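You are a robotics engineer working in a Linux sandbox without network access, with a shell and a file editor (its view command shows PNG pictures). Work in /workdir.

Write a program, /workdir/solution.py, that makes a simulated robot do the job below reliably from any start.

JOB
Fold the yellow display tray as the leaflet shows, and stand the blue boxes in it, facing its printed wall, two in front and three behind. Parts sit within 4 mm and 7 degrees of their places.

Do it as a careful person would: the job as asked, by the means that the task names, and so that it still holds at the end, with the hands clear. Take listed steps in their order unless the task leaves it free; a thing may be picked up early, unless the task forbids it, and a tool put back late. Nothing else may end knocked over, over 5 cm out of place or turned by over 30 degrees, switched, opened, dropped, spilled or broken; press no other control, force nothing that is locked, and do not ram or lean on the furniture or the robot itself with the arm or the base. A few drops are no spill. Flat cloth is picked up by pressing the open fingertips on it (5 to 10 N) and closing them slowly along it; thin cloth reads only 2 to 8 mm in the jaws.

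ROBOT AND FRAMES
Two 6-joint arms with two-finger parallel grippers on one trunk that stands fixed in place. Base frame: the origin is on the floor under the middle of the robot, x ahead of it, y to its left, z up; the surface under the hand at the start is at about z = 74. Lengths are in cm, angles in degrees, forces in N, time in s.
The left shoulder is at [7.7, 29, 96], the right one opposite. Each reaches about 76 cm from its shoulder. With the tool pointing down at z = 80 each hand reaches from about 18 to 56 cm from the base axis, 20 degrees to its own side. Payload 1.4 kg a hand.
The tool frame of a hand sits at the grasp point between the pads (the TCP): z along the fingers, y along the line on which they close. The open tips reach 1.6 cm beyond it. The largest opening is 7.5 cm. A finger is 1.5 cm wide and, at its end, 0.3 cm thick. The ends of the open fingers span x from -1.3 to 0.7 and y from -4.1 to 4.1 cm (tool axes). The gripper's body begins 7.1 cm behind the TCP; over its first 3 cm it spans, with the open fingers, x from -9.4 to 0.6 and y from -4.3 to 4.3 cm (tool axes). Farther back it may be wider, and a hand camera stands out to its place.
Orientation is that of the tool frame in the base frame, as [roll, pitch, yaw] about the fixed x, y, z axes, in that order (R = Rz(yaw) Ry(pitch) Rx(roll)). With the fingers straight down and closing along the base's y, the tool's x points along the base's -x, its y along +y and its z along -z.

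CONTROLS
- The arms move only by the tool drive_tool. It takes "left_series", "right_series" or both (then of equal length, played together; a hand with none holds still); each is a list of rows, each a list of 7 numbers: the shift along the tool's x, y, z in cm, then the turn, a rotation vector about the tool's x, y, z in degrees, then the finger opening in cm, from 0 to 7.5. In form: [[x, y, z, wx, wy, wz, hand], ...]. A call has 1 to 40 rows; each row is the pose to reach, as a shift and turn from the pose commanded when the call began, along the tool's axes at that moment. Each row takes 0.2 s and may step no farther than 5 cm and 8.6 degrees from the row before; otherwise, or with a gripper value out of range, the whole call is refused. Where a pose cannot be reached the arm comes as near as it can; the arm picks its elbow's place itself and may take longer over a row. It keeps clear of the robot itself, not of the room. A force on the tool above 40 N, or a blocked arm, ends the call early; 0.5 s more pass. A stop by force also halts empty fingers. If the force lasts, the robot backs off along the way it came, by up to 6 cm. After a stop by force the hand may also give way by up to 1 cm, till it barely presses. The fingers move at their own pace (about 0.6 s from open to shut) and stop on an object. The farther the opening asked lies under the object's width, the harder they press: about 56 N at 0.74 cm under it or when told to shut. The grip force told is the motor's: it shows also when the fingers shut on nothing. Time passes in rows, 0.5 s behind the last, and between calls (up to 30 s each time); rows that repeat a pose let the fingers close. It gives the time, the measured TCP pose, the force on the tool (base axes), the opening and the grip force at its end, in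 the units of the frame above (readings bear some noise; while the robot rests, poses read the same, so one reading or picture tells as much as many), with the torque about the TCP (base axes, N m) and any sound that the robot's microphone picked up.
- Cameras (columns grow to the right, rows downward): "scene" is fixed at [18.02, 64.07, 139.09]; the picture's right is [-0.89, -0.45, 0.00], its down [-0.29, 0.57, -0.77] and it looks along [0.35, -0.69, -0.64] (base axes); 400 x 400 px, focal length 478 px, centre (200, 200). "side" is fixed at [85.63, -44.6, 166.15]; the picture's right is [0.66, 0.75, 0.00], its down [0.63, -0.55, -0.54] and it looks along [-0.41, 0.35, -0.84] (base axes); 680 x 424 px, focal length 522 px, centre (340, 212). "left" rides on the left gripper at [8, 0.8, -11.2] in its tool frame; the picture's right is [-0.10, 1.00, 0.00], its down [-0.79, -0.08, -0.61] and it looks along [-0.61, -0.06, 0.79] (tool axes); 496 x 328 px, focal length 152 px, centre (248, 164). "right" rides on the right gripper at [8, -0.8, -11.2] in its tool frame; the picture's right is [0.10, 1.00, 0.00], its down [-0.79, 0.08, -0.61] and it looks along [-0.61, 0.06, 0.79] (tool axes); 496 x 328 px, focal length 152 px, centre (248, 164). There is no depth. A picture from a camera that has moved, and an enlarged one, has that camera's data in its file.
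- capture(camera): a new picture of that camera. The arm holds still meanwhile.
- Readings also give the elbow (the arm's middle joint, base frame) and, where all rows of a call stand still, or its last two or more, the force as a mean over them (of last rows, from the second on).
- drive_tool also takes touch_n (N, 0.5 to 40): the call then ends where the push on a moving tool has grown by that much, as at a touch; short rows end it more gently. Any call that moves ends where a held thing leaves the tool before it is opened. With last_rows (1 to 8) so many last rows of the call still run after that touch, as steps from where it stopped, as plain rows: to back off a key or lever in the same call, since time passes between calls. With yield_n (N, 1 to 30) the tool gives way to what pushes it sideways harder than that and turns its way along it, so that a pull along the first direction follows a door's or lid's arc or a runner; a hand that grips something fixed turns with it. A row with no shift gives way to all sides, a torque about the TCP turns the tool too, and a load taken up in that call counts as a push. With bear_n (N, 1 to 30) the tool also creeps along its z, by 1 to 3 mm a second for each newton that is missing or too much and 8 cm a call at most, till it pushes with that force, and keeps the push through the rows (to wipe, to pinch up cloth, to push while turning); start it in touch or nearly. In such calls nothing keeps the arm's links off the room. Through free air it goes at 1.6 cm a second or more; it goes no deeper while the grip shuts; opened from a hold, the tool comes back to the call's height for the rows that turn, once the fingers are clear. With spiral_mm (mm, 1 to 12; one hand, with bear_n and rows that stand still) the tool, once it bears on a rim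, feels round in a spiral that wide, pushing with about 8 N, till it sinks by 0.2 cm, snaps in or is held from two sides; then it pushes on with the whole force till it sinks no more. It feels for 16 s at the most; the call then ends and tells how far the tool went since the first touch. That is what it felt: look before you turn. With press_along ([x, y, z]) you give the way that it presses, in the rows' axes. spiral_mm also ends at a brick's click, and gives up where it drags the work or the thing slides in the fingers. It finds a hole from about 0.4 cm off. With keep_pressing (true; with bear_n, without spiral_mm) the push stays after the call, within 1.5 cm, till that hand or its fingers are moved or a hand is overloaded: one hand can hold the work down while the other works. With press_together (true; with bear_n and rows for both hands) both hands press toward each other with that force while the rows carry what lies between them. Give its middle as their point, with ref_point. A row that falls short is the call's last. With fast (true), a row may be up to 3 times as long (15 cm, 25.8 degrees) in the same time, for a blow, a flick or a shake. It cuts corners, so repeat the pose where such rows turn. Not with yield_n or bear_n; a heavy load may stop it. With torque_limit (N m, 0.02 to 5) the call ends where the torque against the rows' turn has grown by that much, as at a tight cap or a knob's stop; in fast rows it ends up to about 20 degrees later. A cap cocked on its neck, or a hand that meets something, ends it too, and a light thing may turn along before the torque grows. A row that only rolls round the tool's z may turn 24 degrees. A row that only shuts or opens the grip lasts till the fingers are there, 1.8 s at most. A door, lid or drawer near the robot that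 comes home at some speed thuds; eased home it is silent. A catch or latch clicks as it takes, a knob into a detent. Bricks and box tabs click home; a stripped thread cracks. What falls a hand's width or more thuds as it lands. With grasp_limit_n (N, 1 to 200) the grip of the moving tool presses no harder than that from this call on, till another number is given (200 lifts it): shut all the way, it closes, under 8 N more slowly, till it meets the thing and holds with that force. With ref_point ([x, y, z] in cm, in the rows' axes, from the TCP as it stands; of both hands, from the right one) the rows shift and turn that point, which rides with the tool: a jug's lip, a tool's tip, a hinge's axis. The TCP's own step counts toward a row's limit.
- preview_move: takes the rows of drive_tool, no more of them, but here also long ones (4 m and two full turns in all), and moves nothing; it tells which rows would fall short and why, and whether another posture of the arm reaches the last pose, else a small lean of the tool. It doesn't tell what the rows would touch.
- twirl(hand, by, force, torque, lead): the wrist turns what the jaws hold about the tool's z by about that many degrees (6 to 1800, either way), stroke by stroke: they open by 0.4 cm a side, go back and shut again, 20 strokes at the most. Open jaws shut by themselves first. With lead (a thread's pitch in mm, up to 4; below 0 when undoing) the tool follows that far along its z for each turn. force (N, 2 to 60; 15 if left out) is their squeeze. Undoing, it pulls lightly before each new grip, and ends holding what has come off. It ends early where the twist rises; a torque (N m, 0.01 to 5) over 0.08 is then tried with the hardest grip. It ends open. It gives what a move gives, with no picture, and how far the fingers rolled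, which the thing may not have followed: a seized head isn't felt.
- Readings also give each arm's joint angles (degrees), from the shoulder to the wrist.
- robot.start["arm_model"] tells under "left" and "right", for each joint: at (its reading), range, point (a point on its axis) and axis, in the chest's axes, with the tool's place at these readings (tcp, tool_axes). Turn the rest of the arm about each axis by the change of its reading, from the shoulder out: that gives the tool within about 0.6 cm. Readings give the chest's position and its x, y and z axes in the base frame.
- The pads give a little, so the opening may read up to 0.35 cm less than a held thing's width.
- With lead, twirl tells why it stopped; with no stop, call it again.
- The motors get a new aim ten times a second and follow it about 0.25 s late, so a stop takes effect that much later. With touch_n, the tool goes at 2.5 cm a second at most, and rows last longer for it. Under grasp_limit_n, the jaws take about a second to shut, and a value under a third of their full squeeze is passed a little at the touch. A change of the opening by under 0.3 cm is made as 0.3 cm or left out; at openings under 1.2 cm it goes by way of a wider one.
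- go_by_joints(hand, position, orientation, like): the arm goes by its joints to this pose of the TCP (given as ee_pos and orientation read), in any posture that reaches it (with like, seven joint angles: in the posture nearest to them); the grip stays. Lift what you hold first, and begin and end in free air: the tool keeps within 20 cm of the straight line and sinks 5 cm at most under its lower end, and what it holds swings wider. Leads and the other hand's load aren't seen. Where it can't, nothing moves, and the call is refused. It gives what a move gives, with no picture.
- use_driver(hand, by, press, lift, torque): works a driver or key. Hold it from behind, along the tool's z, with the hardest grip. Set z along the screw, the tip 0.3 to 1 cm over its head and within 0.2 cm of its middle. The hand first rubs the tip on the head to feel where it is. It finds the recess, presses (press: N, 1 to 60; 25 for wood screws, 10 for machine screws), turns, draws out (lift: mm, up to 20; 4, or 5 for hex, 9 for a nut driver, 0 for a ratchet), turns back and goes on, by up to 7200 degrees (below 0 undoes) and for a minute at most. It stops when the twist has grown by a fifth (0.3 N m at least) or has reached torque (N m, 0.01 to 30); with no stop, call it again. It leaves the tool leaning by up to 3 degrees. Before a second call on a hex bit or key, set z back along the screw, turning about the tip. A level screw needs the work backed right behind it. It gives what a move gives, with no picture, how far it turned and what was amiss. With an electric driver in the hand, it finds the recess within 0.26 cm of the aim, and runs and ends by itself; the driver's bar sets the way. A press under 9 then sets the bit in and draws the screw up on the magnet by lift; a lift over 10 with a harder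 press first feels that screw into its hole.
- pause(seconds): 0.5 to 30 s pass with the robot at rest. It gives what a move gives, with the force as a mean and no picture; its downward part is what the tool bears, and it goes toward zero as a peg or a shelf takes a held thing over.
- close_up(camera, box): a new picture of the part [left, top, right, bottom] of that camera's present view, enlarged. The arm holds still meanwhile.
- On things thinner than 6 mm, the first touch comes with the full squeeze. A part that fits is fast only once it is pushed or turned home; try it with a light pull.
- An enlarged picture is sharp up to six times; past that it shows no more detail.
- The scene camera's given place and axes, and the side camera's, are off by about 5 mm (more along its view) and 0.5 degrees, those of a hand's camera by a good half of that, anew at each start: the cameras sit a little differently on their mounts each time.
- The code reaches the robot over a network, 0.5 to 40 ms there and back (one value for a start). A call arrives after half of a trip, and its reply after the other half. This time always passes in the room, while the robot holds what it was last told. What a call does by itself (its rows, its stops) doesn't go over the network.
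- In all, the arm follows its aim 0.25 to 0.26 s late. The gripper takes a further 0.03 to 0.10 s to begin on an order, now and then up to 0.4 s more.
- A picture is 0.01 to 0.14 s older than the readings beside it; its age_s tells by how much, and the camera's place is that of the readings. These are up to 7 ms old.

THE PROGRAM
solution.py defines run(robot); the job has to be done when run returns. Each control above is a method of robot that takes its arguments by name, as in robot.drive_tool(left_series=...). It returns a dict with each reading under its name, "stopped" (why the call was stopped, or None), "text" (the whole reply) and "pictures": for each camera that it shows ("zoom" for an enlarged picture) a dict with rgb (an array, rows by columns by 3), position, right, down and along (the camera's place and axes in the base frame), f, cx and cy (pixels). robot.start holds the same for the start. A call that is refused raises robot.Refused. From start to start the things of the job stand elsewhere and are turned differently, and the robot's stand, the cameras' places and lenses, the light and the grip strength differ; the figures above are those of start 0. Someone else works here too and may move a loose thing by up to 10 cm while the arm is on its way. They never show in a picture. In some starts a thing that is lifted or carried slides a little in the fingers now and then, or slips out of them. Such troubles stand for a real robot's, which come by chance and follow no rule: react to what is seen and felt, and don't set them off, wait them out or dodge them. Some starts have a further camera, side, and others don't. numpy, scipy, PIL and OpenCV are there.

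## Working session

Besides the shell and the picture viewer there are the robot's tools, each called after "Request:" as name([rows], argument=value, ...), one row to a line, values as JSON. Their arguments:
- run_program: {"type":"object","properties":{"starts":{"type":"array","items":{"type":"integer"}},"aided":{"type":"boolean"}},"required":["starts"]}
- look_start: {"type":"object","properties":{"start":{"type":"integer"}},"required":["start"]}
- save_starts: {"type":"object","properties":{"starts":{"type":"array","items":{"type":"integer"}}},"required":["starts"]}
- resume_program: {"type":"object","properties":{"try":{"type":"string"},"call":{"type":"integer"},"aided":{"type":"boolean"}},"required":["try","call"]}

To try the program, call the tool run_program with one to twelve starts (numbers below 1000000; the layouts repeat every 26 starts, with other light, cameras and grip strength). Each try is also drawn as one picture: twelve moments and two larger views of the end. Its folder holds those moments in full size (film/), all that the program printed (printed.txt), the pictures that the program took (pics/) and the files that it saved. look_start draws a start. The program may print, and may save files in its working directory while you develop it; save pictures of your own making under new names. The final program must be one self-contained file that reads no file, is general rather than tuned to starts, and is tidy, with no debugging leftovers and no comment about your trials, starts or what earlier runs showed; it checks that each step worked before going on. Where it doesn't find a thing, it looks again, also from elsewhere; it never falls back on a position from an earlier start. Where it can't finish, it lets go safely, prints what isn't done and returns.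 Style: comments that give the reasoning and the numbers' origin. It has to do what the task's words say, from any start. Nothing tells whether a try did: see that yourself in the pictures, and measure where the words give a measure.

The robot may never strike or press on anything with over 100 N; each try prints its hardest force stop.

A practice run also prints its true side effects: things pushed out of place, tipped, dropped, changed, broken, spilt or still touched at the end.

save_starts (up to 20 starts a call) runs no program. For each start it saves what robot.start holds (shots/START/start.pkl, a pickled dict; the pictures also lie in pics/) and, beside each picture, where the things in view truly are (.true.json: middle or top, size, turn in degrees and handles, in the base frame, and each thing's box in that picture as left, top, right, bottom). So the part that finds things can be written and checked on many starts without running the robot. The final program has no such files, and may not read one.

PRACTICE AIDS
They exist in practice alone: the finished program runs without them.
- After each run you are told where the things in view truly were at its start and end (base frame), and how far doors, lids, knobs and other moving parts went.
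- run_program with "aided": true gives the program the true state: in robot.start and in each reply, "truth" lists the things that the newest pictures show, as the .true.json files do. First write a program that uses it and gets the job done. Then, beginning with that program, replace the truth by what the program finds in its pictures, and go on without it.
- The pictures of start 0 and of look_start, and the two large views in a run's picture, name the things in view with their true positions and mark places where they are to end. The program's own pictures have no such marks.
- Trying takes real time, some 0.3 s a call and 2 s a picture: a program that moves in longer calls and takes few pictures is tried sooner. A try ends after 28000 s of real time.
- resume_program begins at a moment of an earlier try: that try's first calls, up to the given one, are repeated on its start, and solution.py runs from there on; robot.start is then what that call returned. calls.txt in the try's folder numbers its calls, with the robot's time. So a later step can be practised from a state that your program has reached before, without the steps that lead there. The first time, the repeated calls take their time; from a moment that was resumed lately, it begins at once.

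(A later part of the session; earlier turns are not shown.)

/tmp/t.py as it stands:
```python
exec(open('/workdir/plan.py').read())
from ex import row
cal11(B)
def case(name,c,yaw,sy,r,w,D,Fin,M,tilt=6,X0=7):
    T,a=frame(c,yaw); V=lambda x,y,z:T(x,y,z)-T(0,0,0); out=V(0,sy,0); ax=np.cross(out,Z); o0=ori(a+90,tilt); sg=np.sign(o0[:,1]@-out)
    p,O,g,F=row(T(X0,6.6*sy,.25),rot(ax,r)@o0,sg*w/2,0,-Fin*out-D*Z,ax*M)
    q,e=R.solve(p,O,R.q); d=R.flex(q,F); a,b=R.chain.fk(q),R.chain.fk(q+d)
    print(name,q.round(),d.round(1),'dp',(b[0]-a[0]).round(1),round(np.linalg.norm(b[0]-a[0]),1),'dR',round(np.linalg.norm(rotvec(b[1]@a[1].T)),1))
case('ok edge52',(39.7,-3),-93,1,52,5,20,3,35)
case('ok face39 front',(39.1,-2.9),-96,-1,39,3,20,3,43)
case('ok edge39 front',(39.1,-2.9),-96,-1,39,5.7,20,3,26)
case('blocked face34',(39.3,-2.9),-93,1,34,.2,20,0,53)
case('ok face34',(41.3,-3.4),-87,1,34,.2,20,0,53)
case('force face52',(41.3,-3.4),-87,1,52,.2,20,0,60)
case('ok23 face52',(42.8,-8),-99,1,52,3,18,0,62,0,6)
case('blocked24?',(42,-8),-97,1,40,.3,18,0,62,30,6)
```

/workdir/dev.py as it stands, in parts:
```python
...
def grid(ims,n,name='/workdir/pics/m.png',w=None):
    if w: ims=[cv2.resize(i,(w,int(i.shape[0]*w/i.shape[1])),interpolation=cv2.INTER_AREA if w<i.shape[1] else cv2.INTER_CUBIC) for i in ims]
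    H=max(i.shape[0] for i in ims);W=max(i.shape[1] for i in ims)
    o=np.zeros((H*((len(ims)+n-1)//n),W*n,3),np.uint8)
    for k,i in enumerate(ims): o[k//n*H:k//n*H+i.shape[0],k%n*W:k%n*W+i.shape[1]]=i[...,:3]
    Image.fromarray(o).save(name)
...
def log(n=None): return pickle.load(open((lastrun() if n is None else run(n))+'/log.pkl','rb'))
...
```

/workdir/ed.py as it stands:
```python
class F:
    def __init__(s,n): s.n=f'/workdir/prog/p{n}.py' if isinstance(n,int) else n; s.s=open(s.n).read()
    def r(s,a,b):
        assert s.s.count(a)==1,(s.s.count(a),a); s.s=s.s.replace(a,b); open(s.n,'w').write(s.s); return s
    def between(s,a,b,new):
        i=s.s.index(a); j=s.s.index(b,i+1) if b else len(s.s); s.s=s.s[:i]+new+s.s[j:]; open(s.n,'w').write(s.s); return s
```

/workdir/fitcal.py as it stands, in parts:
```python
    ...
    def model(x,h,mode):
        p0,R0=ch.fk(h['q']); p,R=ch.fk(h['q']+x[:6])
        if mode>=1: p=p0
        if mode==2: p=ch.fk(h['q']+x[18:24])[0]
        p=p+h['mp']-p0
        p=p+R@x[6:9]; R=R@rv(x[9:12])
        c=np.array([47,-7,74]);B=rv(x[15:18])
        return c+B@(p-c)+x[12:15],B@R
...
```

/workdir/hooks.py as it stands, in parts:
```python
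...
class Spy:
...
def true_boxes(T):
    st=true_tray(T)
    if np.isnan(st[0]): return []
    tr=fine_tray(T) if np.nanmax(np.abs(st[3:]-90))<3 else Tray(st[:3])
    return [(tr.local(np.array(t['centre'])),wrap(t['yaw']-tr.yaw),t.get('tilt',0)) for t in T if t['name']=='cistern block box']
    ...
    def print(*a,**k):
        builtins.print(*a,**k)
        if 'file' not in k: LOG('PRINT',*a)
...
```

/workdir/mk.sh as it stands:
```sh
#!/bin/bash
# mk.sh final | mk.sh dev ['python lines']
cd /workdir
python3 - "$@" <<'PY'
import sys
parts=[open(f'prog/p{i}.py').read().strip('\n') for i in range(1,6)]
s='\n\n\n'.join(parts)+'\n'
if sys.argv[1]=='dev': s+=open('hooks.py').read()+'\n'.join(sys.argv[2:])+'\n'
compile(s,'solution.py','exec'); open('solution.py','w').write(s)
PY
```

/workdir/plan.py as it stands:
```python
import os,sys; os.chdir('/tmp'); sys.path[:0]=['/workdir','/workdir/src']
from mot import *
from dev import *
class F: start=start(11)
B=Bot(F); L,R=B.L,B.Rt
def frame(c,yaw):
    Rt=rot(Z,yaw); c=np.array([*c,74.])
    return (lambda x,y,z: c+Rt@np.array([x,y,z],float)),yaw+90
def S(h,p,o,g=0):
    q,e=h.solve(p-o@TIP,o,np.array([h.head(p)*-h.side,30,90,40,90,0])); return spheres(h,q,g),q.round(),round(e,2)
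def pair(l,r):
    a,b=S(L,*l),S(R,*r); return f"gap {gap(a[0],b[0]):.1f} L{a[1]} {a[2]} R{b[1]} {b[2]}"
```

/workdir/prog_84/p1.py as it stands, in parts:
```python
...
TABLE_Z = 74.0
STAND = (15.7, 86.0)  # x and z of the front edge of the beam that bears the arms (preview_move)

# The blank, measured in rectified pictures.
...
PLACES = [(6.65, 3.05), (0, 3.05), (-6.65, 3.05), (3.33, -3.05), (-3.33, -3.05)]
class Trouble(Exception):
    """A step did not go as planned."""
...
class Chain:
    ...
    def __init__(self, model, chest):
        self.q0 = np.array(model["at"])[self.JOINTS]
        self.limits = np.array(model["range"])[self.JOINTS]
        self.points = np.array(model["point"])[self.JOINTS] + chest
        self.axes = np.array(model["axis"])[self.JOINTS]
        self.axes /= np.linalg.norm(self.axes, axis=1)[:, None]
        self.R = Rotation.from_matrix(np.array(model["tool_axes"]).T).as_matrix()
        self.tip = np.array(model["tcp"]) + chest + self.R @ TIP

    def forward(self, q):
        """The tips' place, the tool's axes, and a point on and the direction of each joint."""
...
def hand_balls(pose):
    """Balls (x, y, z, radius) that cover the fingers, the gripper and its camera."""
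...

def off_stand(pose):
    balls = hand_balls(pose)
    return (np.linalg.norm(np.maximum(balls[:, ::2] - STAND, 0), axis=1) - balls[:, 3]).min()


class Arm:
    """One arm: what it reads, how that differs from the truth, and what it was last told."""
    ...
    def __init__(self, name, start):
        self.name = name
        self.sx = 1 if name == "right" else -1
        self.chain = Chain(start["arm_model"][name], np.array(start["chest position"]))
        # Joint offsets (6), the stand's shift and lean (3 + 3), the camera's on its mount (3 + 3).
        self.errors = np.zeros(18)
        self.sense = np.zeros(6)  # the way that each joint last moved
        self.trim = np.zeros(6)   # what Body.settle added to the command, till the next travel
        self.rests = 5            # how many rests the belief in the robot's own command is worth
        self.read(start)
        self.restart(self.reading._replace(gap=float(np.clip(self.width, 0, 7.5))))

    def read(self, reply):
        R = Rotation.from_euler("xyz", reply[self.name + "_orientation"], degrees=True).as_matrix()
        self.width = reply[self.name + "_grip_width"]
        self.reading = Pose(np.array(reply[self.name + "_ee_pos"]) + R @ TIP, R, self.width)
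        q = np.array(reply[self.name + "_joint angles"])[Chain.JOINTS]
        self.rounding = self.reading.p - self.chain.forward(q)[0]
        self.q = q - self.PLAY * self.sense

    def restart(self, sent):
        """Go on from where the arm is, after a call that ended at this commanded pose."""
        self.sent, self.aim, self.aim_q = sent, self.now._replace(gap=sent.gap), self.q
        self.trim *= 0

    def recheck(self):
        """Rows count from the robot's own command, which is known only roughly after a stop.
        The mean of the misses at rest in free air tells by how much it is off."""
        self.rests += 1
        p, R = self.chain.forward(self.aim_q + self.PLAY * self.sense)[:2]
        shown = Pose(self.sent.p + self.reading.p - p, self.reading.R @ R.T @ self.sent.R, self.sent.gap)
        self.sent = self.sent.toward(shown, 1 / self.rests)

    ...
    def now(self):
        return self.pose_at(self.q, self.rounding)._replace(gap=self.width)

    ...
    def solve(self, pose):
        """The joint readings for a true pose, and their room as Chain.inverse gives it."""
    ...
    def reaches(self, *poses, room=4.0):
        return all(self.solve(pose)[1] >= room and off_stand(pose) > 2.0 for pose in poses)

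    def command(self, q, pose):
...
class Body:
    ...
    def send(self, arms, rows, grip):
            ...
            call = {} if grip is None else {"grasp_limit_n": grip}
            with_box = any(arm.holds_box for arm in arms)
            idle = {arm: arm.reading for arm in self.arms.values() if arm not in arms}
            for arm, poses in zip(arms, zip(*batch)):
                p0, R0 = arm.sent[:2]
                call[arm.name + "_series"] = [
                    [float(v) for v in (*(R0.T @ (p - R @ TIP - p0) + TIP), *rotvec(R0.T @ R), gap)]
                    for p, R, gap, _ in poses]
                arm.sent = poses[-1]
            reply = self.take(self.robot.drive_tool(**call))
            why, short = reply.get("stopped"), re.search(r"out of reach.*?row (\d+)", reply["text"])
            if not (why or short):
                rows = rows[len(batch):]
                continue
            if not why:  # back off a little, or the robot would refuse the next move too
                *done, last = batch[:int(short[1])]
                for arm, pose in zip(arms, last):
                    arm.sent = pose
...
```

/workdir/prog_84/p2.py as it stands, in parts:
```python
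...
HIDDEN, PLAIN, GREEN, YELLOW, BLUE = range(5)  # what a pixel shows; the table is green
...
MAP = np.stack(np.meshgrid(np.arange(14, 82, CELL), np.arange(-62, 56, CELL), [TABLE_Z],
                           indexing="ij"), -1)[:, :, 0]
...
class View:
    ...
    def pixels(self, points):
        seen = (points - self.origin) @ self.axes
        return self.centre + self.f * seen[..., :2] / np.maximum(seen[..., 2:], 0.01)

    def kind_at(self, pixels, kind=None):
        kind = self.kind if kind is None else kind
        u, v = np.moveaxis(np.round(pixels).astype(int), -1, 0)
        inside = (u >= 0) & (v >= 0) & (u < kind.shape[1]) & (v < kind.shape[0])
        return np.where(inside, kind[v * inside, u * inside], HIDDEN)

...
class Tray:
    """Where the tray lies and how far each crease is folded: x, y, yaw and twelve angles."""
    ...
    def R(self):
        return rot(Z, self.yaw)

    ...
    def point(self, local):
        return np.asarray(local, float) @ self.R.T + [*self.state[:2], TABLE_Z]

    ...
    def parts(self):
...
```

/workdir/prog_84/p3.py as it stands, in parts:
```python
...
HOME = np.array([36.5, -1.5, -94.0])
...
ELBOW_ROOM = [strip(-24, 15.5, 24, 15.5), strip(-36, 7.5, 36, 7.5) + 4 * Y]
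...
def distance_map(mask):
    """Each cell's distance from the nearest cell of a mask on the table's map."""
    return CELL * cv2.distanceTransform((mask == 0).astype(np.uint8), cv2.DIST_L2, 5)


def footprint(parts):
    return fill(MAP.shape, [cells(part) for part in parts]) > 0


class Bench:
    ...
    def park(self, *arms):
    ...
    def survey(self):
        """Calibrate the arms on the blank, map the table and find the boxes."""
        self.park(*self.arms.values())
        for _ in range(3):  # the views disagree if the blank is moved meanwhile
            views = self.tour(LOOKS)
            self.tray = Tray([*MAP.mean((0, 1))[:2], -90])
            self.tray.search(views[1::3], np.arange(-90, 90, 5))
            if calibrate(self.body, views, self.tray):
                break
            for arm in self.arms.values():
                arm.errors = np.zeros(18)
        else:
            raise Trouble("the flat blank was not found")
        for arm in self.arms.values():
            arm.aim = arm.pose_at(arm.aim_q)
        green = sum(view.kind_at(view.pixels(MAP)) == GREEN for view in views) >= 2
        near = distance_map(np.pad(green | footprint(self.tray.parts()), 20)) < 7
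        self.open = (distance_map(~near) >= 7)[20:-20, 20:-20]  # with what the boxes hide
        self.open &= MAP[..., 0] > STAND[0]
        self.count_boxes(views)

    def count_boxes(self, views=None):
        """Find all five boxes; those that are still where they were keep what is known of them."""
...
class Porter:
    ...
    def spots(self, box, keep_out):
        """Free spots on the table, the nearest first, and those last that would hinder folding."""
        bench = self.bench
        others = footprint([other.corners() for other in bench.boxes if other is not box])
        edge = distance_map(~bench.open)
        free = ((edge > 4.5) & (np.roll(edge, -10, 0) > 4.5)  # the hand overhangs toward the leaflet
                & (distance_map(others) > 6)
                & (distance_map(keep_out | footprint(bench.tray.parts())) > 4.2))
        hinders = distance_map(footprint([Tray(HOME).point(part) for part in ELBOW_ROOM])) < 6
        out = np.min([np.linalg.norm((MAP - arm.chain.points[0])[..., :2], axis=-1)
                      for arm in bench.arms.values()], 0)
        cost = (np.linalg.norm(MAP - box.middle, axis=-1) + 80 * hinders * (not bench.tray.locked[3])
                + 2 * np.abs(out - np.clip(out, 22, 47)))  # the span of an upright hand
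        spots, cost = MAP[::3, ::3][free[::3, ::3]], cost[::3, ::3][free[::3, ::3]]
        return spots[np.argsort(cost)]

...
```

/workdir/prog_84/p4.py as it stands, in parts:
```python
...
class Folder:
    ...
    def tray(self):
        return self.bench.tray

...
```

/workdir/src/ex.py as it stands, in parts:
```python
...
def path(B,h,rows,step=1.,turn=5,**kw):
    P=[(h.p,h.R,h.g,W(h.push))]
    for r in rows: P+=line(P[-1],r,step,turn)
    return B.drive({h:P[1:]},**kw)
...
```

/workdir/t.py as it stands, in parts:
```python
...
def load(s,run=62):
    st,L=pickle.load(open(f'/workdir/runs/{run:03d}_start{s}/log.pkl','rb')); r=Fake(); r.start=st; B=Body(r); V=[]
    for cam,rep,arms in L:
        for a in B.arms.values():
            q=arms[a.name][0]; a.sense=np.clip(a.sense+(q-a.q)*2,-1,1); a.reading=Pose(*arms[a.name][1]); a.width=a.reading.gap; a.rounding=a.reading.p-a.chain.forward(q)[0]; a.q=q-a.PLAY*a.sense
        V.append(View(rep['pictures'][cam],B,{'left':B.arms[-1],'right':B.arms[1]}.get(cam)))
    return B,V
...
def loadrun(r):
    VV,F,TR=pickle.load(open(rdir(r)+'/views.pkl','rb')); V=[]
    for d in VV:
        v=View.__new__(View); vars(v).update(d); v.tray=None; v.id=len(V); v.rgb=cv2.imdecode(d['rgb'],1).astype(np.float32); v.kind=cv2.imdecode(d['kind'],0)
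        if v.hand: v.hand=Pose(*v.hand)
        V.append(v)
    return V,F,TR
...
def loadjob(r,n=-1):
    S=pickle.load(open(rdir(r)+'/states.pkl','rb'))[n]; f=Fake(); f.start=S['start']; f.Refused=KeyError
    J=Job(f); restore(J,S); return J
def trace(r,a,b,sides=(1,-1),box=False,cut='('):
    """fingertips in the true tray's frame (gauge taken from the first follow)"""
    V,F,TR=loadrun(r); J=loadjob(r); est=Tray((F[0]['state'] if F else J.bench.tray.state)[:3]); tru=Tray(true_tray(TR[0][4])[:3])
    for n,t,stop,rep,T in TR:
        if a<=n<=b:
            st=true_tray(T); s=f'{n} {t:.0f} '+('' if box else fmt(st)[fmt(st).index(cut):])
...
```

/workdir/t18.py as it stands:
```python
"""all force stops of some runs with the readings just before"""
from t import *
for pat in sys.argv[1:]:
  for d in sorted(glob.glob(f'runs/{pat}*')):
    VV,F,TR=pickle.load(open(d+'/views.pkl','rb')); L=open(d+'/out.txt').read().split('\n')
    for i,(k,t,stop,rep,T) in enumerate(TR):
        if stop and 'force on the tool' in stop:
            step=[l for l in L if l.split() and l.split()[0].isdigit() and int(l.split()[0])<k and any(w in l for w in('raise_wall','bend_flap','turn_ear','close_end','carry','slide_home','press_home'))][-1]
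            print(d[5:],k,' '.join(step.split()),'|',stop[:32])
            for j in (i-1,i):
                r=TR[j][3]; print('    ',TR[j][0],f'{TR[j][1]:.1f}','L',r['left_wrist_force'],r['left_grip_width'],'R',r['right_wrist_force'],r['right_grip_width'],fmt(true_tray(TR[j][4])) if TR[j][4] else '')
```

View /workdir/runs/084_start23/film.png

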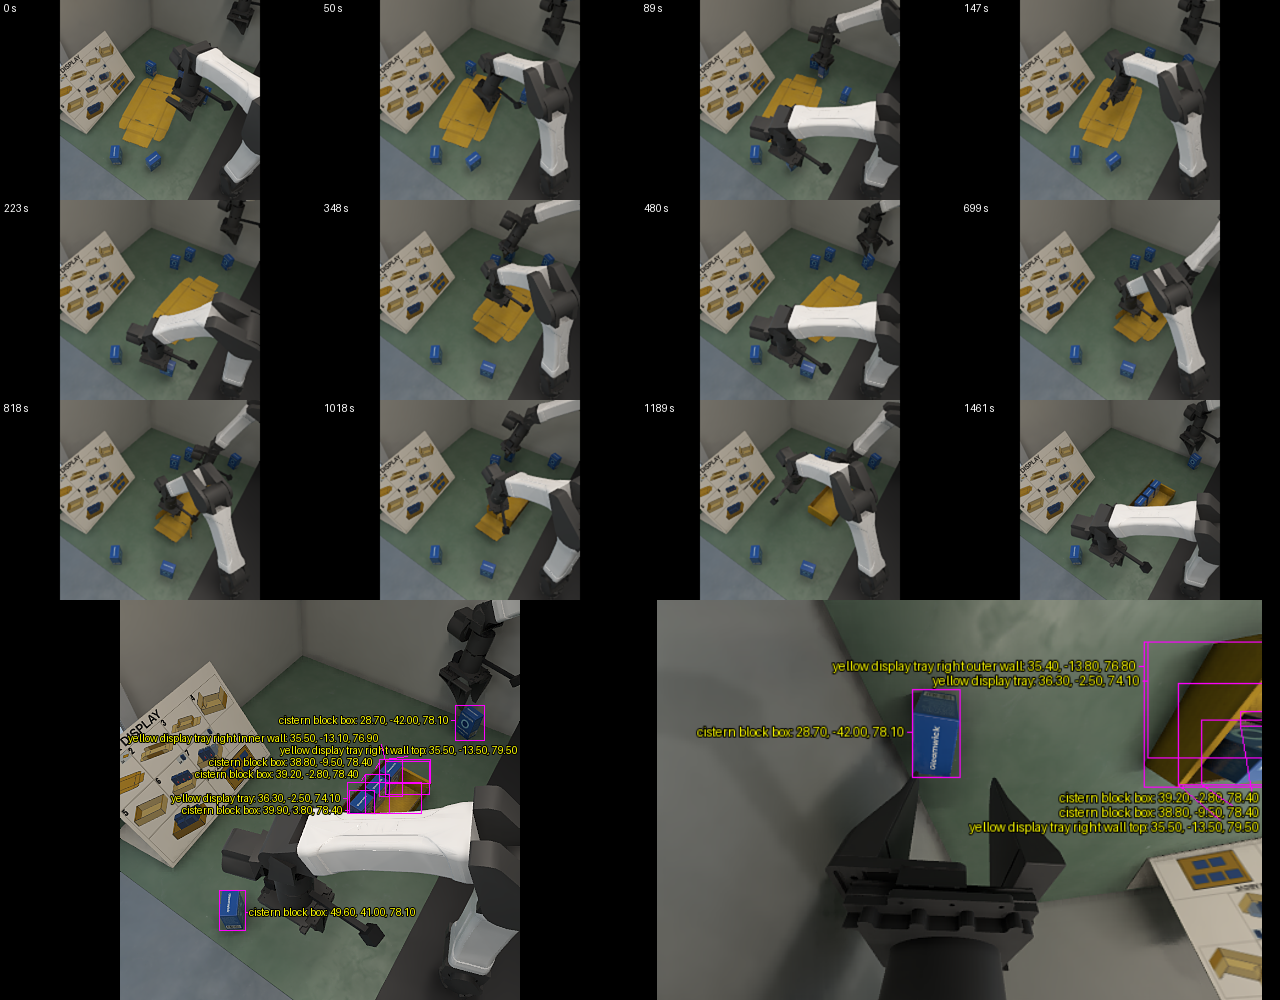

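```bash
cd /workdir && export OMP_NUM_THREADS=1 OPENBLAS_NUM_THREADS=1 && grep -v -E "measure True|see  |File|true \(|boxes \[|LET GO" runs/084_start30/out.txt | sed -n '/press_home -1/,$p' | cut -c1-230 | head -30 | tail -22; ls -d runs/062_* | wc -l; python3 - <<'E'
from t import *
ims=[]
for r in ('084_start23','084_start30','084_start26','084_start27','084_start29','080_start20'):
    V,F,TR=loadrun(r); J=loadjob(r); views=V[:18]
    g=sum(v.kind_at(v.pixels(MAP))==GREEN for v in views); p=sum(v.kind_at(v.pixels(MAP))==PLAIN for v in views)
    im=np.dstack([np.clip(p*25,0,255),np.clip(g*25,0,255),J.bench.open*120]).astype(np.uint8)[::-1,::-1]
    ims.append(cv2.resize(im,None,fx=1.5,fy=1.5,interpolation=0))
grid(ims,3)
E
```

```text
 479   934 carry [24.2 -32.1 4.1 y174 r4.3]
 482   939    TEXT right hand out of reach, approached as far as the arm can: row 1 (row 1: the arm would meet the robot's body; short by 1.6 cm and 1.0 degrees)
 482   939 PRINT standing the boxes in the tray: the robot fell short of a pose; looking again
 501   974 carry [69.7 -21.1 4.1 y-89 r1.7]
 501   974 carry [69.7 -21.1 4.1 y-89 r1.7]
 502   977    TEXT right hand out of reach, approached as far as the arm can: row 9 (row 9: the arm can't take that pose from this posture; short by 2.4 cm and 3.0 degrees)
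 503   978 PRINT standing the boxes in the tray: the robot fell short of a pose; looking again
 522  1015 carry [24.1 -32.2 4.1 y175 r5.3]
 523  1018    TEXT right hand out of reach, approached as far as the arm can: row 12 (row 12: the arm would meet the robot's body; short by 0.6 cm and 0.0 degrees)
 524  1020 PRINT standing the boxes in the tray: the robot fell short of a pose; looking again
 543  1055 carry [69.7 -21.1 4.1 y-89 r1.7]
 543  1055 carry [69.7 -21.1 4.1 y-89 r1.7]
 544  1058    TEXT right hand out of reach, approached as far as the arm can: row 11 (row 11: the arm is stretched; short by 1.3 cm and 1.0 degrees)
 545  1059 PRINT standing the boxes in the tray: the robot fell short of a pose; looking again
 546  1061    TEXT right hand out of reach, approached as far as the arm can: row 1 (row 1: the arm can't take that pose from this posture; short by 2.0 cm and 3.0 degrees)
 547  1062    TEXT right hand out of reach, approached as far as the arm can: row 1 (row 1: the arm can't take that pose from this posture; short by 1.8 cm and 1.0 degrees)
 547  1062 PRINT standing the boxes in the tray: the robot fell short of a pose; looking again
 566  1099 carry [69.7 -21.1 4.1 y-89 r1.7]
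 566  1099 carry [69.7 -21.1 4.1 y-89 r1.7]
 569  1104    settle r 0.25 0 -> [-1.78  0.02 -0.82]
 570  1105 PRINT standing the boxes in the tray: something is in the hand's way; looking again
 592  1146 carry [69.3 -21.1 4.1 y-87 r2.7]
6
```

View /workdir/pics/m.png

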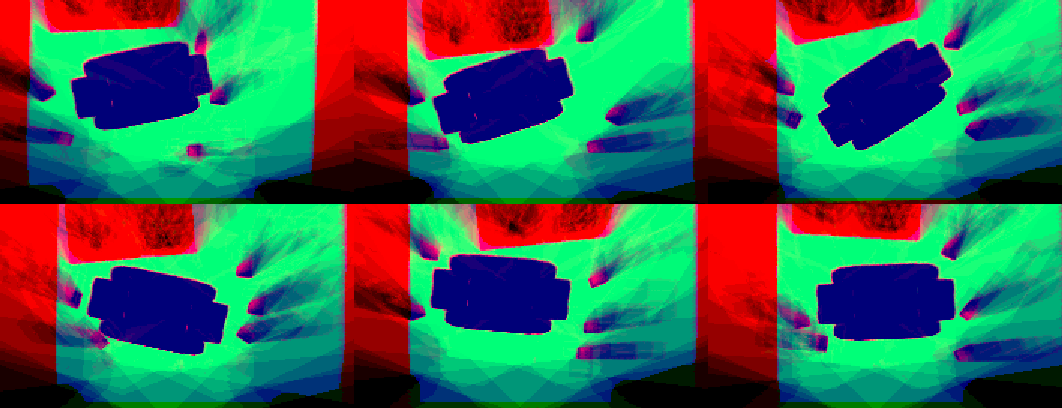

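```bash
cd /workdir && export OMP_NUM_THREADS=1 OPENBLAS_NUM_THREADS=1 && cat mock.py | head -60; python3 - <<'E'
from t import *
r='084_start30'
V,F,TR=loadrun(r); J=loadjob(r); a=J.bench.arms[1]; print(a.chain.limits.T, a.errors[:6])
def stretch(q):
    c=a.chain.forward(q)[2]; return np.linalg.norm(c[2]-c[1])+np.linalg.norm(c[3]-c[2])-np.linalg.norm(c[3]-c[1])
for n,t,stop,rep,T in TR:
    if n in (480,482,502,523,544,546,547,567,569,570):
        a.read(rep); B=hand_balls(a.reading); B2=hand_balls(a.now)
        print(n,a.q,'slack',round(stretch(a.q),2),a.now.p,'tilt',round(np.degrees(np.arccos(-a.now.R[2,2]))),'axis gap',[(np.linalg.norm(b[:,:2]-a.chain.points[0][:2],axis=1)-b[:,3]).min().round(1) for b in (B,B2)],round(off_stand(a.reading),1))
print([(e,round(stretch(np.r_[0,0,e,0,90,0]),2)) for e in range(-20,60,10)])
E
```

```text
"""kinematic dry run of the whole job: python3 mock.py 0 1 2 [-v]"""
import t,sys,time
from t import *
from dev import start
VERB='-v' in sys.argv
def fixed(p,body):
    v=View.__new__(View); v.rgb=p['rgb'].astype(np.float32); v.f=p['f']; v.centre=np.array([p['cx'],p['cy']])-.5; v.origin=np.array(p['position'],float); v.axes=np.stack([p['right'],p['down'],p['along']],1); v.tray=None
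    v.kind=v.sort_pixels(np.vstack([a.balls(a.q,a.width) for a in body.arms.values()])); return v
def dry(s,S=None):
    r=Fake(); r.start=start(s); r.Refused=KeyError; J=Job(r); b=J.bench; log=[]; worst={'stand':(99,),'room':(99,)}; cur=['']; rows_n=[0]
    def send(self,arms,rows,grip):
        rows_n[0]+=len(rows)+2.5
        for row in rows:
            for a,p in zip(arms,row):
                worst['stand']=min(worst['stand'],(round(off_stand(p),1),cur[0])); 
                if p.p[2]<83: worst['room']=min(worst['room'],(round(a.chain.inverse(p.p,p.R)[1],1),cur[0]))
        for a,p in zip(arms,rows[-1]): a.q=a.aim_q; a.sent=p; a.rounding=0.; a.width=max(p.gap,{12:6.2,15:6.2 if 'wall' in cur[0] else .25}.get(grip,.25 if a.width==.25 else .9*(p.gap==.3)))
    Body.send=send; Body.settle=lambda *a,**k:None; Arm.recheck=lambda s:None; Body.look=lambda s,a:None; Tray.follow=lambda *a:True; Bench.see_tray=Tray.has_moved=lambda *a,**k:False; t.find_boxes=lambda *a:[]
    def measure(self,box,v):
        box.looks+=1
        if min(-a.aim.R[2,2] for a in b.arms.values())>cos(35): box.read=1
        return True
    Porter.measure=measure; Porter.as_held=staticmethod(lambda g,v:g); Porter.check_hold=staticmethod(lambda g:None); Bench.count_boxes=lambda *a:None
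    def survey(self):
        V=[fixed(p,b.body) for n,p in r.start['pictures'].items()]
        T=truth(s); tr=[x for x in T if x['name']=='yellow display tray'][0]; self.tray=Tray([*tr['centre'][:2],tr['yaw']])
        self.boxes=[Box.resting(x['centre'],x['yaw']) for x in T if x['name'].startswith('cis')]
        for x in self.boxes: x.read=1.*(x.middle[0]<62)
        o=(sum(v.kind_at(v.pixels(MAP))==GREEN for v in V)>=1)|footprint(self.tray.parts())
        o=cv2.morphologyEx(o.astype(np.uint8),cv2.MORPH_OPEN,np.ones((3,3),np.uint8))
        self.open=cv2.morphologyEx(o,cv2.MORPH_CLOSE,np.ones((25,25),np.uint8))>0
        self.park(*self.arms.values())
        if S: S(J)
    Bench.survey=survey
    def wrap_(name,effect):
        f=ORIG.setdefault(name,getattr(Folder,name))
        def g(self,*a):
            cur[0]=name+str(a); x=f(self,*a); effect(b.tray.state,*a); return x
        setattr(Folder,name,g)
    def sl(st): st[:3]=HOME+DRIFT; log.append('SLIDE')
    def fl(st,sx): st[Tray.ENDS[sx][2]]=25
    def wl(st,sy):
        i=Tray.WALLS[sy]; st[i]={0:12,12:33,33:70,70:89}[round(st[i])]
        if st[i]==89: st[[Tray.EARS[sx,sy] for sx in SIDES]]=-35
    def er(st,sx,sy): st[Tray.EARS[sx,sy]]=84
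    def ce(st,sx):
        if st[Tray.ENDS[sx][0]]<80: st[Tray.ENDS[sx]]=90,75,105; b.body.heard+='click click'
        else: log.append('END')
    for n,e in dict(slide_home=sl,bend_flap=fl,raise_wall=wl,turn_ear=er,close_end=ce).items(): wrap_(n,e)
    car=ORIG.setdefault('car',Porter.carry)
    def carry(self,box,goals):
        cur[0]='carry'; a=box.middle.copy(); x=car(self,box,goals)
        if x:
            arm=min(b.arms.values(),key=lambda m:np.linalg.norm(m.aim.p-box.middle))
            log.append(f'{arm.name[0]}{np.degrees(np.arccos(min(1,-arm.aim.R[2,2]))):.0f}({a[0]:.0f},{a[1]:.0f})>'+('T' if box in b.packed else f'({box.middle[0]:.0f},{box.middle[1]:.0f})')+('' if box.standing else 'L')+f'^{LIFT[0]:.0f}')
        return x
    rt=ORIG.setdefault('rt',Porter.route)
    def route(self,g,box,goal,ob,*a):
        w=rt(self,g,box,goal,ob,*a); LIFT[0]=w and max(g.holding(p).corners()[:,2].min()-74 for p in w); return w
    Porter.route=route
[[-148.  -88.    2.  -88.    2. -118.]
 [ 173.  118.  175.   88.  178.  118.]] [ 1.59 -0.56 -0.57 -0.29  2.83 -1.38]
480 [-10.16 -15.83 140.9   42.63  86.52  -1.9 ] slack 28.61 [ 25.35 -32.67  86.36] tilt 14 axis gap [np.float64(6.5), np.float64(6.4)] 8.4
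482 [-10.26 -15.93 141.2   42.53  86.52  -1.9 ] slack 28.73 [ 25.22 -32.65  86.25] tilt 14 axis gap [np.float64(6.4), np.float64(6.3)] 8.4
502 [14.84 69.17 17.9  63.43 90.22 17.1 ] slack 0.03 [ 62.99 -12.52  88.2 ] tilt 30 axis gap [np.float64(44.5), np.float64(44.3)] 33.5
523 [ -6.67 -20.13 137.3   51.73  86.32   1.6 ] slack 27.17 [ 24.01 -31.    89.  ] tilt 13 axis gap [np.float64(5.4), np.float64(5.1)] 7.8
544 [10.74 72.27 16.3  56.43 91.32 12.  ] slack 0.01 [ 67.03 -16.8   87.1 ] tilt 36 axis gap [np.float64(46.5), np.float64(46.3)] 36.1
546 [19.73 67.97 16.6  75.03 88.52 23.  ] slack 0.02 [56.93 -8.37 88.71] tilt 21 axis gap [np.float64(41.9), np.float64(41.7)] 30.2
547 [19.94 66.47 21.3  74.03 88.42 23.  ] slack 0.11 [56.08 -8.48 87.77] tilt 19 axis gap [np.float64(41.4), np.float64(41.2)] 29.5
567 [ 8.24 67.37 34.9  35.73 93.02  9.7 ] slack 0.87 [ 70.45 -19.63  84.87] tilt 43 axis gap [np.float64(48.6), np.float64(48.5)] 38.2
569 [ 8.14 66.17 42.2  29.54 92.22  8.7 ] slack 1.58 [ 70.23 -19.64  82.7 ] tilt 43 axis gap [np.float64(48.3), np.float64(48.2)] 37.8
570 [ 8.14 65.87 47.5  18.84 92.52  8.  ] slack 2.22 [ 72.02 -19.46  82.2 ] tilt 49 axis gap [np.float64(49.8), np.float64(49.6)] 39.3
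[(-20, np.float64(2.23)), (-10, np.float64(1.11)), (0, np.float64(0.37)), (10, np.float64(0.03)), (20, np.float64(0.08)), (30, np.float64(0.52)), (40, np.float64(1.34)), (50, np.float64(2.55))]
```

```bash
cd /workdir && export OMP_NUM_THREADS=1 OPENBLAS_NUM_THREADS=1 && python3 - <<'E'
import sys; sys.path.insert(0,'/workdir')
from ed import F
F(1).r('''        self.limits = np.array(model["range"])[self.JOINTS]
''','''        self.limits = np.array(model["range"])[self.JOINTS]
        self.limits[2, 0] = 26  # the elbow is straight at 14 degrees; this keeps 3 mm of slack
''')
F(1).r('''def off_stand(pose):
    balls = hand_balls(pose)
    return (np.linalg.norm(np.maximum(balls[:, ::2] - STAND, 0), axis=1) - balls[:, 3]).min()


''','')
F(1).r('''        return all(self.solve(pose)[1] >= room and off_stand(pose) > 2.0 for pose in poses)
''','''        return all(self.solve(pose)[1] >= room and self.leeway(pose) > 2.0 for pose in poses)

    def leeway(self, pose):
        """The hand's distance from the robot's beam, from its own shoulder and from the wall."""
        balls = hand_balls(pose)
        return (np.min([np.linalg.norm(np.maximum(balls[:, ::2] - STAND, 0), axis=1),
                        np.linalg.norm(balls[:, :2] - self.chain.points[0, :2], axis=1) - SHOULDER,
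                        balls[:, 1] - self.wall], 0) - balls[:, 3]).min()
''')
F(1).r('''STAND = (15.7, 86.0)  # x and z of the front edge of the beam that bears the arms (preview_move)
''','''# From the poses that the robot refuses: x and z of the front edge of the beam that bears the arms,
# and the radius of a shoulder.
STAND, SHOULDER = (15.7, 86.0), 6.5
''')
F(1).r('''        self.read(start)
        self.restart(''','''        self.wall = -np.inf       # y of the room's wall at the table's right end, once it is seen
        self.read(start)
        self.restart(''')
F(1).r('''        self.rests += 1
''','''        self.rests = min(self.rests + 1, 10)
''')
F(1).r('''                    arm.sent = pose
                self.send''','''                    arm.sent, arm.rests = pose, 0
                self.send''')
F(3).r('''        self.count_boxes(views)

''','''        for arm in self.arms.values():
            arm.wall = np.percentile(MAP[0, green.argmax(1), 1][green.any(1)], 70)
        self.count_boxes(views)

''')
s=open('prog/p3.py').read(); a=s.index('        edge = distance_map(~bench.open)'); b=s.index('        cost = (np.linalg')
open('prog/p3.py','w').write(s[:a]+'''        edge = distance_map(~bench.open)
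        out = np.min([np.linalg.norm((MAP - arm.chain.points[0])[..., :2], axis=-1)
                      for arm in bench.arms.values()], 0)
        free = ((edge > 4.5) & (np.roll(edge, -10, 0) > 4.5)  # the hand overhangs toward the leaflet
                & (MAP[..., 1] > bench.arms[1].wall + 12.5) & (out > 21)  # and turns in a 10.5 cm circle
                & (distance_map(others) > 6)
                & (distance_map(keep_out | footprint(bench.tray.parts())) > 4.2))
        hinders = distance_map(footprint([Tray(HOME).point(part) for part in ELBOW_ROOM])) < 6
'''+s[b:])
F('mock.py').r("round(off_stand(p),1)","round(a.leeway(p),1)")
F('mock.py').r('''        self.park(*self.arms.values())
''','''        for arm in self.arms.values(): arm.wall = np.percentile(MAP[0, (o>0).argmax(1), 1][o.any(1)], 50)
        log.append(f'W{arm.wall:.0f}')
        self.park(*self.arms.values())
''')
E
python3 - <<'E'
from t import *
for d in sorted(glob.glob('runs/08[04]_*')):
    V,F,TR=loadrun(d[5:]); green=sum(v.kind_at(v.pixels(MAP))==GREEN for v in V[:18])>=2
    print(d[-2:],np.percentile(MAP[0, green.argmax(1), 1][green.any(1)], [30,50,70]),end=' ')
print()
trace('084_start23',526,530,(1,-1),cut='R'); trace('084_start23',564,566,(1,-1),cut='R')
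E
python3 t18.py 084 2>&1 | cut -c1-200 | tail -12
(python3 mock.py $(seq 0 12) > m1.txt 2>&1 &) ; python3 mock.py $(seq 13 25) > m2.txt 2>&1; sleep 20; cat m1.txt m2.txt | cut -c1-260 | grep -E -i "not|error|^ ?(23|4) "; cat m1.txt m2.txt | grep -o -E "W-[0-9]+" | tr '\n' ' '
```

```text
15 [-62. -62. -62.] 17 [-53.5 -53.5 -53. ] 19 [-58.5 -58.  -58. ] 20 [-62. -62. -62.] 21 [-59.  -59.  -58.5] 22 [-54.5 -54.  -53.5] 23 [-49.5 -49.  -48.5] 24 [-58.  -58.  -57.5] 25 [-58.5 -58.5 -58.5] 26 [-62. -62. -62.] 27 [-59.  -59.  -58.5] 28 [-53.5 -53.5 -53. ] 29 [-58.5 -58.  -58. ] 30 [-57.5 -57.5 -57. ] 
526 969 R 84 2 26 L 0 - - | [13.5  0.2  5.8] w4.64 F[ 0 -3 -1] | [-5.9 -0.7  0.2] w0.00 F[ 0  2 18] 
527 970 R 91 23 45 L 0 - - | [11.6  0.1  5.1] w4.62 F[-6 -8  6] | [-5.9 -0.7  0.2] w0.00 F[ 0  2 16] 
528 972 R 88 87 52 L 0 - - | [9.6 0.2 2.4] w3.76 F[-4 -4  3] | [-5.9 -0.7  0.2] w0.00 F[ 1  1 17] 
529 975 R 90 72 108 L 1 - - | [11.   0.1  2. ] w0.87 F[-2  0 -3] | [-5.9 -0.7  0.3] w0.00 F[ 0  1 18] 
530 976 R 89 70 100 L 0 - - | [10.5  0.3  2. ] w1.60 F[-1 -1  1] | [-6.  -0.7  0.4] w0.00 F[-1  1  0] stopped in row 2 (left hand): the force 
564 1037 R 87 66 81 L 1 - - | [9.9 0.  2.3] w3.50 F[-3 -1  2] | [-6.  -0.9  0.2] w0.00 F[ 0  0 17] 
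565 1040 R 90 70 110 L 1 - - | [10.9  0.1  1.9] w0.87 F[-2 -1 -4] | [-6.  -1.   0.3] w0.00 F[ 0  0 18] 
566 1041 R 89 69 101 L 1 0 - | [10.5 -0.   1.9] w1.60 F[ 0 -1  0] | [-6.1 -1.   0.5] w0.00 F[0 1 0] stopped in row 2 (left hand): the force 
084_start23 530 515 941 close_end 1 | stopped in row 2 (left hand): th
     529 975.3 L [-0.1, 1.2, 18.2] 0.0 R [-2.0, -0.5, -3.0] 0.87 (36.7 -1.1 -94.0) W 87 86 E 90 90 84 84 R 90 72 108 L 1 - -
     530 976.1 L [-0.8, 1.1, 0.0] 0.0 R [-1.2, -1.0, 0.8] 1.6 (36.6 -1.5 -94.0) W 87 86 E 90 90 84 84 R 89 70 100 L 0 - -
084_start23 566 558 1018 close_end 1 | stopped in row 2 (left hand): th
     565 1039.8 L [0.4, -0.4, 18.2] 0.0 R [-2.0, -0.9, -4.4] 0.87 (36.5 -1.8 -95.0) W 87 84 E 90 90 84 83 R 90 70 110 L 1 - -
     566 1040.6 L [-0.1, 0.9, 0.2] 0.0 R [-0.4, -0.6, -0.4] 1.6 (36.5 -2.1 -94.0) W 87 - E 90 90 84 83 R 89 69 101 L 1 0 -
084_start25 152 146 276 raise_wall 1 | stopped in row 1 (left hand): th
     151 290.1 L [0.4, 0.4, 20.8] 0.0 R [4.8, 2.1, 11.4] 4.64 (37.8 -1.1 -93.0) W 0 66 E - 0 0 0 R 0 -0 - L 0 -0 20
     152 290.8 L [1.4, -0.1, 1.2] 0.3 R [0.2, -0.7, 0.5] 5.13 (37.9 -1.1 -93.0) W 0 29 E - 0 0 0 R 0 -0 - L 1 -0 20
084_start29 162 154 270 raise_wall 1 | stopped in row 10 (left hand): t
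     161 288.1 L [1.3, 0.3, 22.2] 0.0 R [-0.2, -0.9, 22.1] 5.69 (36.6 -0.9 -94.0) W 0 0 E - 0 0 0 R 0 1 - L 0 -0 22
     162 291.5 L [1.2, 0.3, -0.4] 0.0 R [-0.9, -2.0, 1.8] 4.2 (36.5 -1.0 -94.0) W 0 9 E - 0 0 0 R 0 1 - L 0 -0 22
4 7s 783s | W-60 l0(34,26)>(29,30)^3 r0(33,-25)>(28,-42)^3 SLIDE l52(50,34)>(58,-12)^3 r0(42,-32)>(52,-36)^3 END r0(58,-12)>T^9 l0(29,30)>T^12 r42(70,-22)>(53,-26)^3 r0(53,-26)>T^12 r0(52,-36)>T^12 r0(28,-42)>T^12
23 8s 764s | W-52 r52(67,-10)>(58,-22)^3 r15(49,-16)>(53,-34)^12 l0(32,-9)>(28,38)^3 SLIDE l0(35,35)>(36,42)^3 END r0(58,-22)>T^9 r0(53,-34)>T^12 l0(28,38)>T^12 l0(36,42)>T^9 l0(50,41)>T^12
W-62 W-58 W-62 W-59 W-60 W-57 W-62 W-52 W-62 W-58 W-62 W-62 W-56 W-60 W-62 W-62 W-58 W-56 W-62 W-58 W-62 W-60 W-55 W-52 W-62 W-57 
```

```bash
cd /workdir && python3 - <<'E'
import sys; sys.path.insert(0,'/workdir')
from ed import F
F(1).r('''            if with_box or "left the tool" not in why:
                for arm in arms:
                    arm.restart(arm.sent)
                raise Trouble(why)
            # Card that slides in the jaws ends a call too. Go on from that row, and give the
            # other hand its push back.
''','''            # Two stops do no harm: card that slides in the jaws, and, once, the resting hand's
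            # pinning force with the joints' friction on top. Go on from that row, pinning again.
            pinning = any(arm.aim.load.any() and f"{arm.name} hand): the force" in why for arm in idle)
            if with_box or not (pinning or "left the tool" in why):
                for arm in arms:
                    arm.restart(arm.sent)
                raise Trouble(why)
''')
F('hooks.py').r("'aim_q','q','rests')","'aim_q','q','rests','wall')")
E
cat > res.py <<'E'
"""final true errors of each try of a run: res.py RUN"""
from t import *
for d in sorted(glob.glob(f'runs/{sys.argv[1]}*')):
    VV,F,TR=pickle.load(open(d+'/views.pkl','rb')); P=np.array(PLACES); o=open(d+'/out.txt').read()
    B=max((true_boxes(x[4]) for x in TR[:-4:-1]),key=len)
    e=[np.linalg.norm(P-b[0][:2],axis=1).min() for b in B]
    print(d[5:],'Done' in o,np.array(e),'yaw',round(max([abs(b[1]) for b in B] or [0]),1),'carries',o.count(' carry '),'walls',o.count('raise_wall'),'flaps',o.count('bend_flap'),'ears',o.count('turn_ear'),'ends',o.count('close_end'),'slides',o.count('slide_home'),'letgo',o.count('LET GO'))
E
export OMP_NUM_THREADS=1; python3 res.py 084; ./mk.sh dev 'MAXGO=8' 'MAXCARRY=30' && rm -rf prog_85 && cp -r prog prog_85
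```

```text
084_start23 False [ 0.12 38.33 34.2   0.19  0.16] yaw 139.5 carries 17 walls 10 flaps 2 ears 4 ends 4 slides 3 letgo 9
084_start24 True [0.11 0.16 0.19 0.21 0.12] yaw 0.7 carries 10 walls 11 flaps 2 ears 4 ends 2 slides 2 letgo 0
084_start25 True [0.1  0.12 0.27 0.17 0.2 ] yaw 1.3 carries 13 walls 11 flaps 3 ears 4 ends 2 slides 2 letgo 1
084_start26 True [0.04 0.17 0.08 0.25 0.13] yaw 0.6 carries 16 walls 11 flaps 2 ears 4 ends 2 slides 2 letgo 0
084_start27 True [0.22 0.19 0.11 0.21 0.16] yaw 0.7 carries 13 walls 11 flaps 3 ears 4 ends 2 slides 1 letgo 0
084_start28 True [0.1  0.04 0.12 0.04 0.23] yaw 0.6 carries 14 walls 10 flaps 2 ears 4 ends 2 slides 1 letgo 0
084_start29 True [0.18 0.07 0.2  0.05 0.19] yaw 0.9 carries 12 walls 10 flaps 2 ears 4 ends 2 slides 3 letgo 2
084_start30 False [ 0.14  0.21 27.89 31.72 33.16] yaw 94.0 carries 19 walls 10 flaps 3 ears 4 ends 2 slides 2 letgo 9
```

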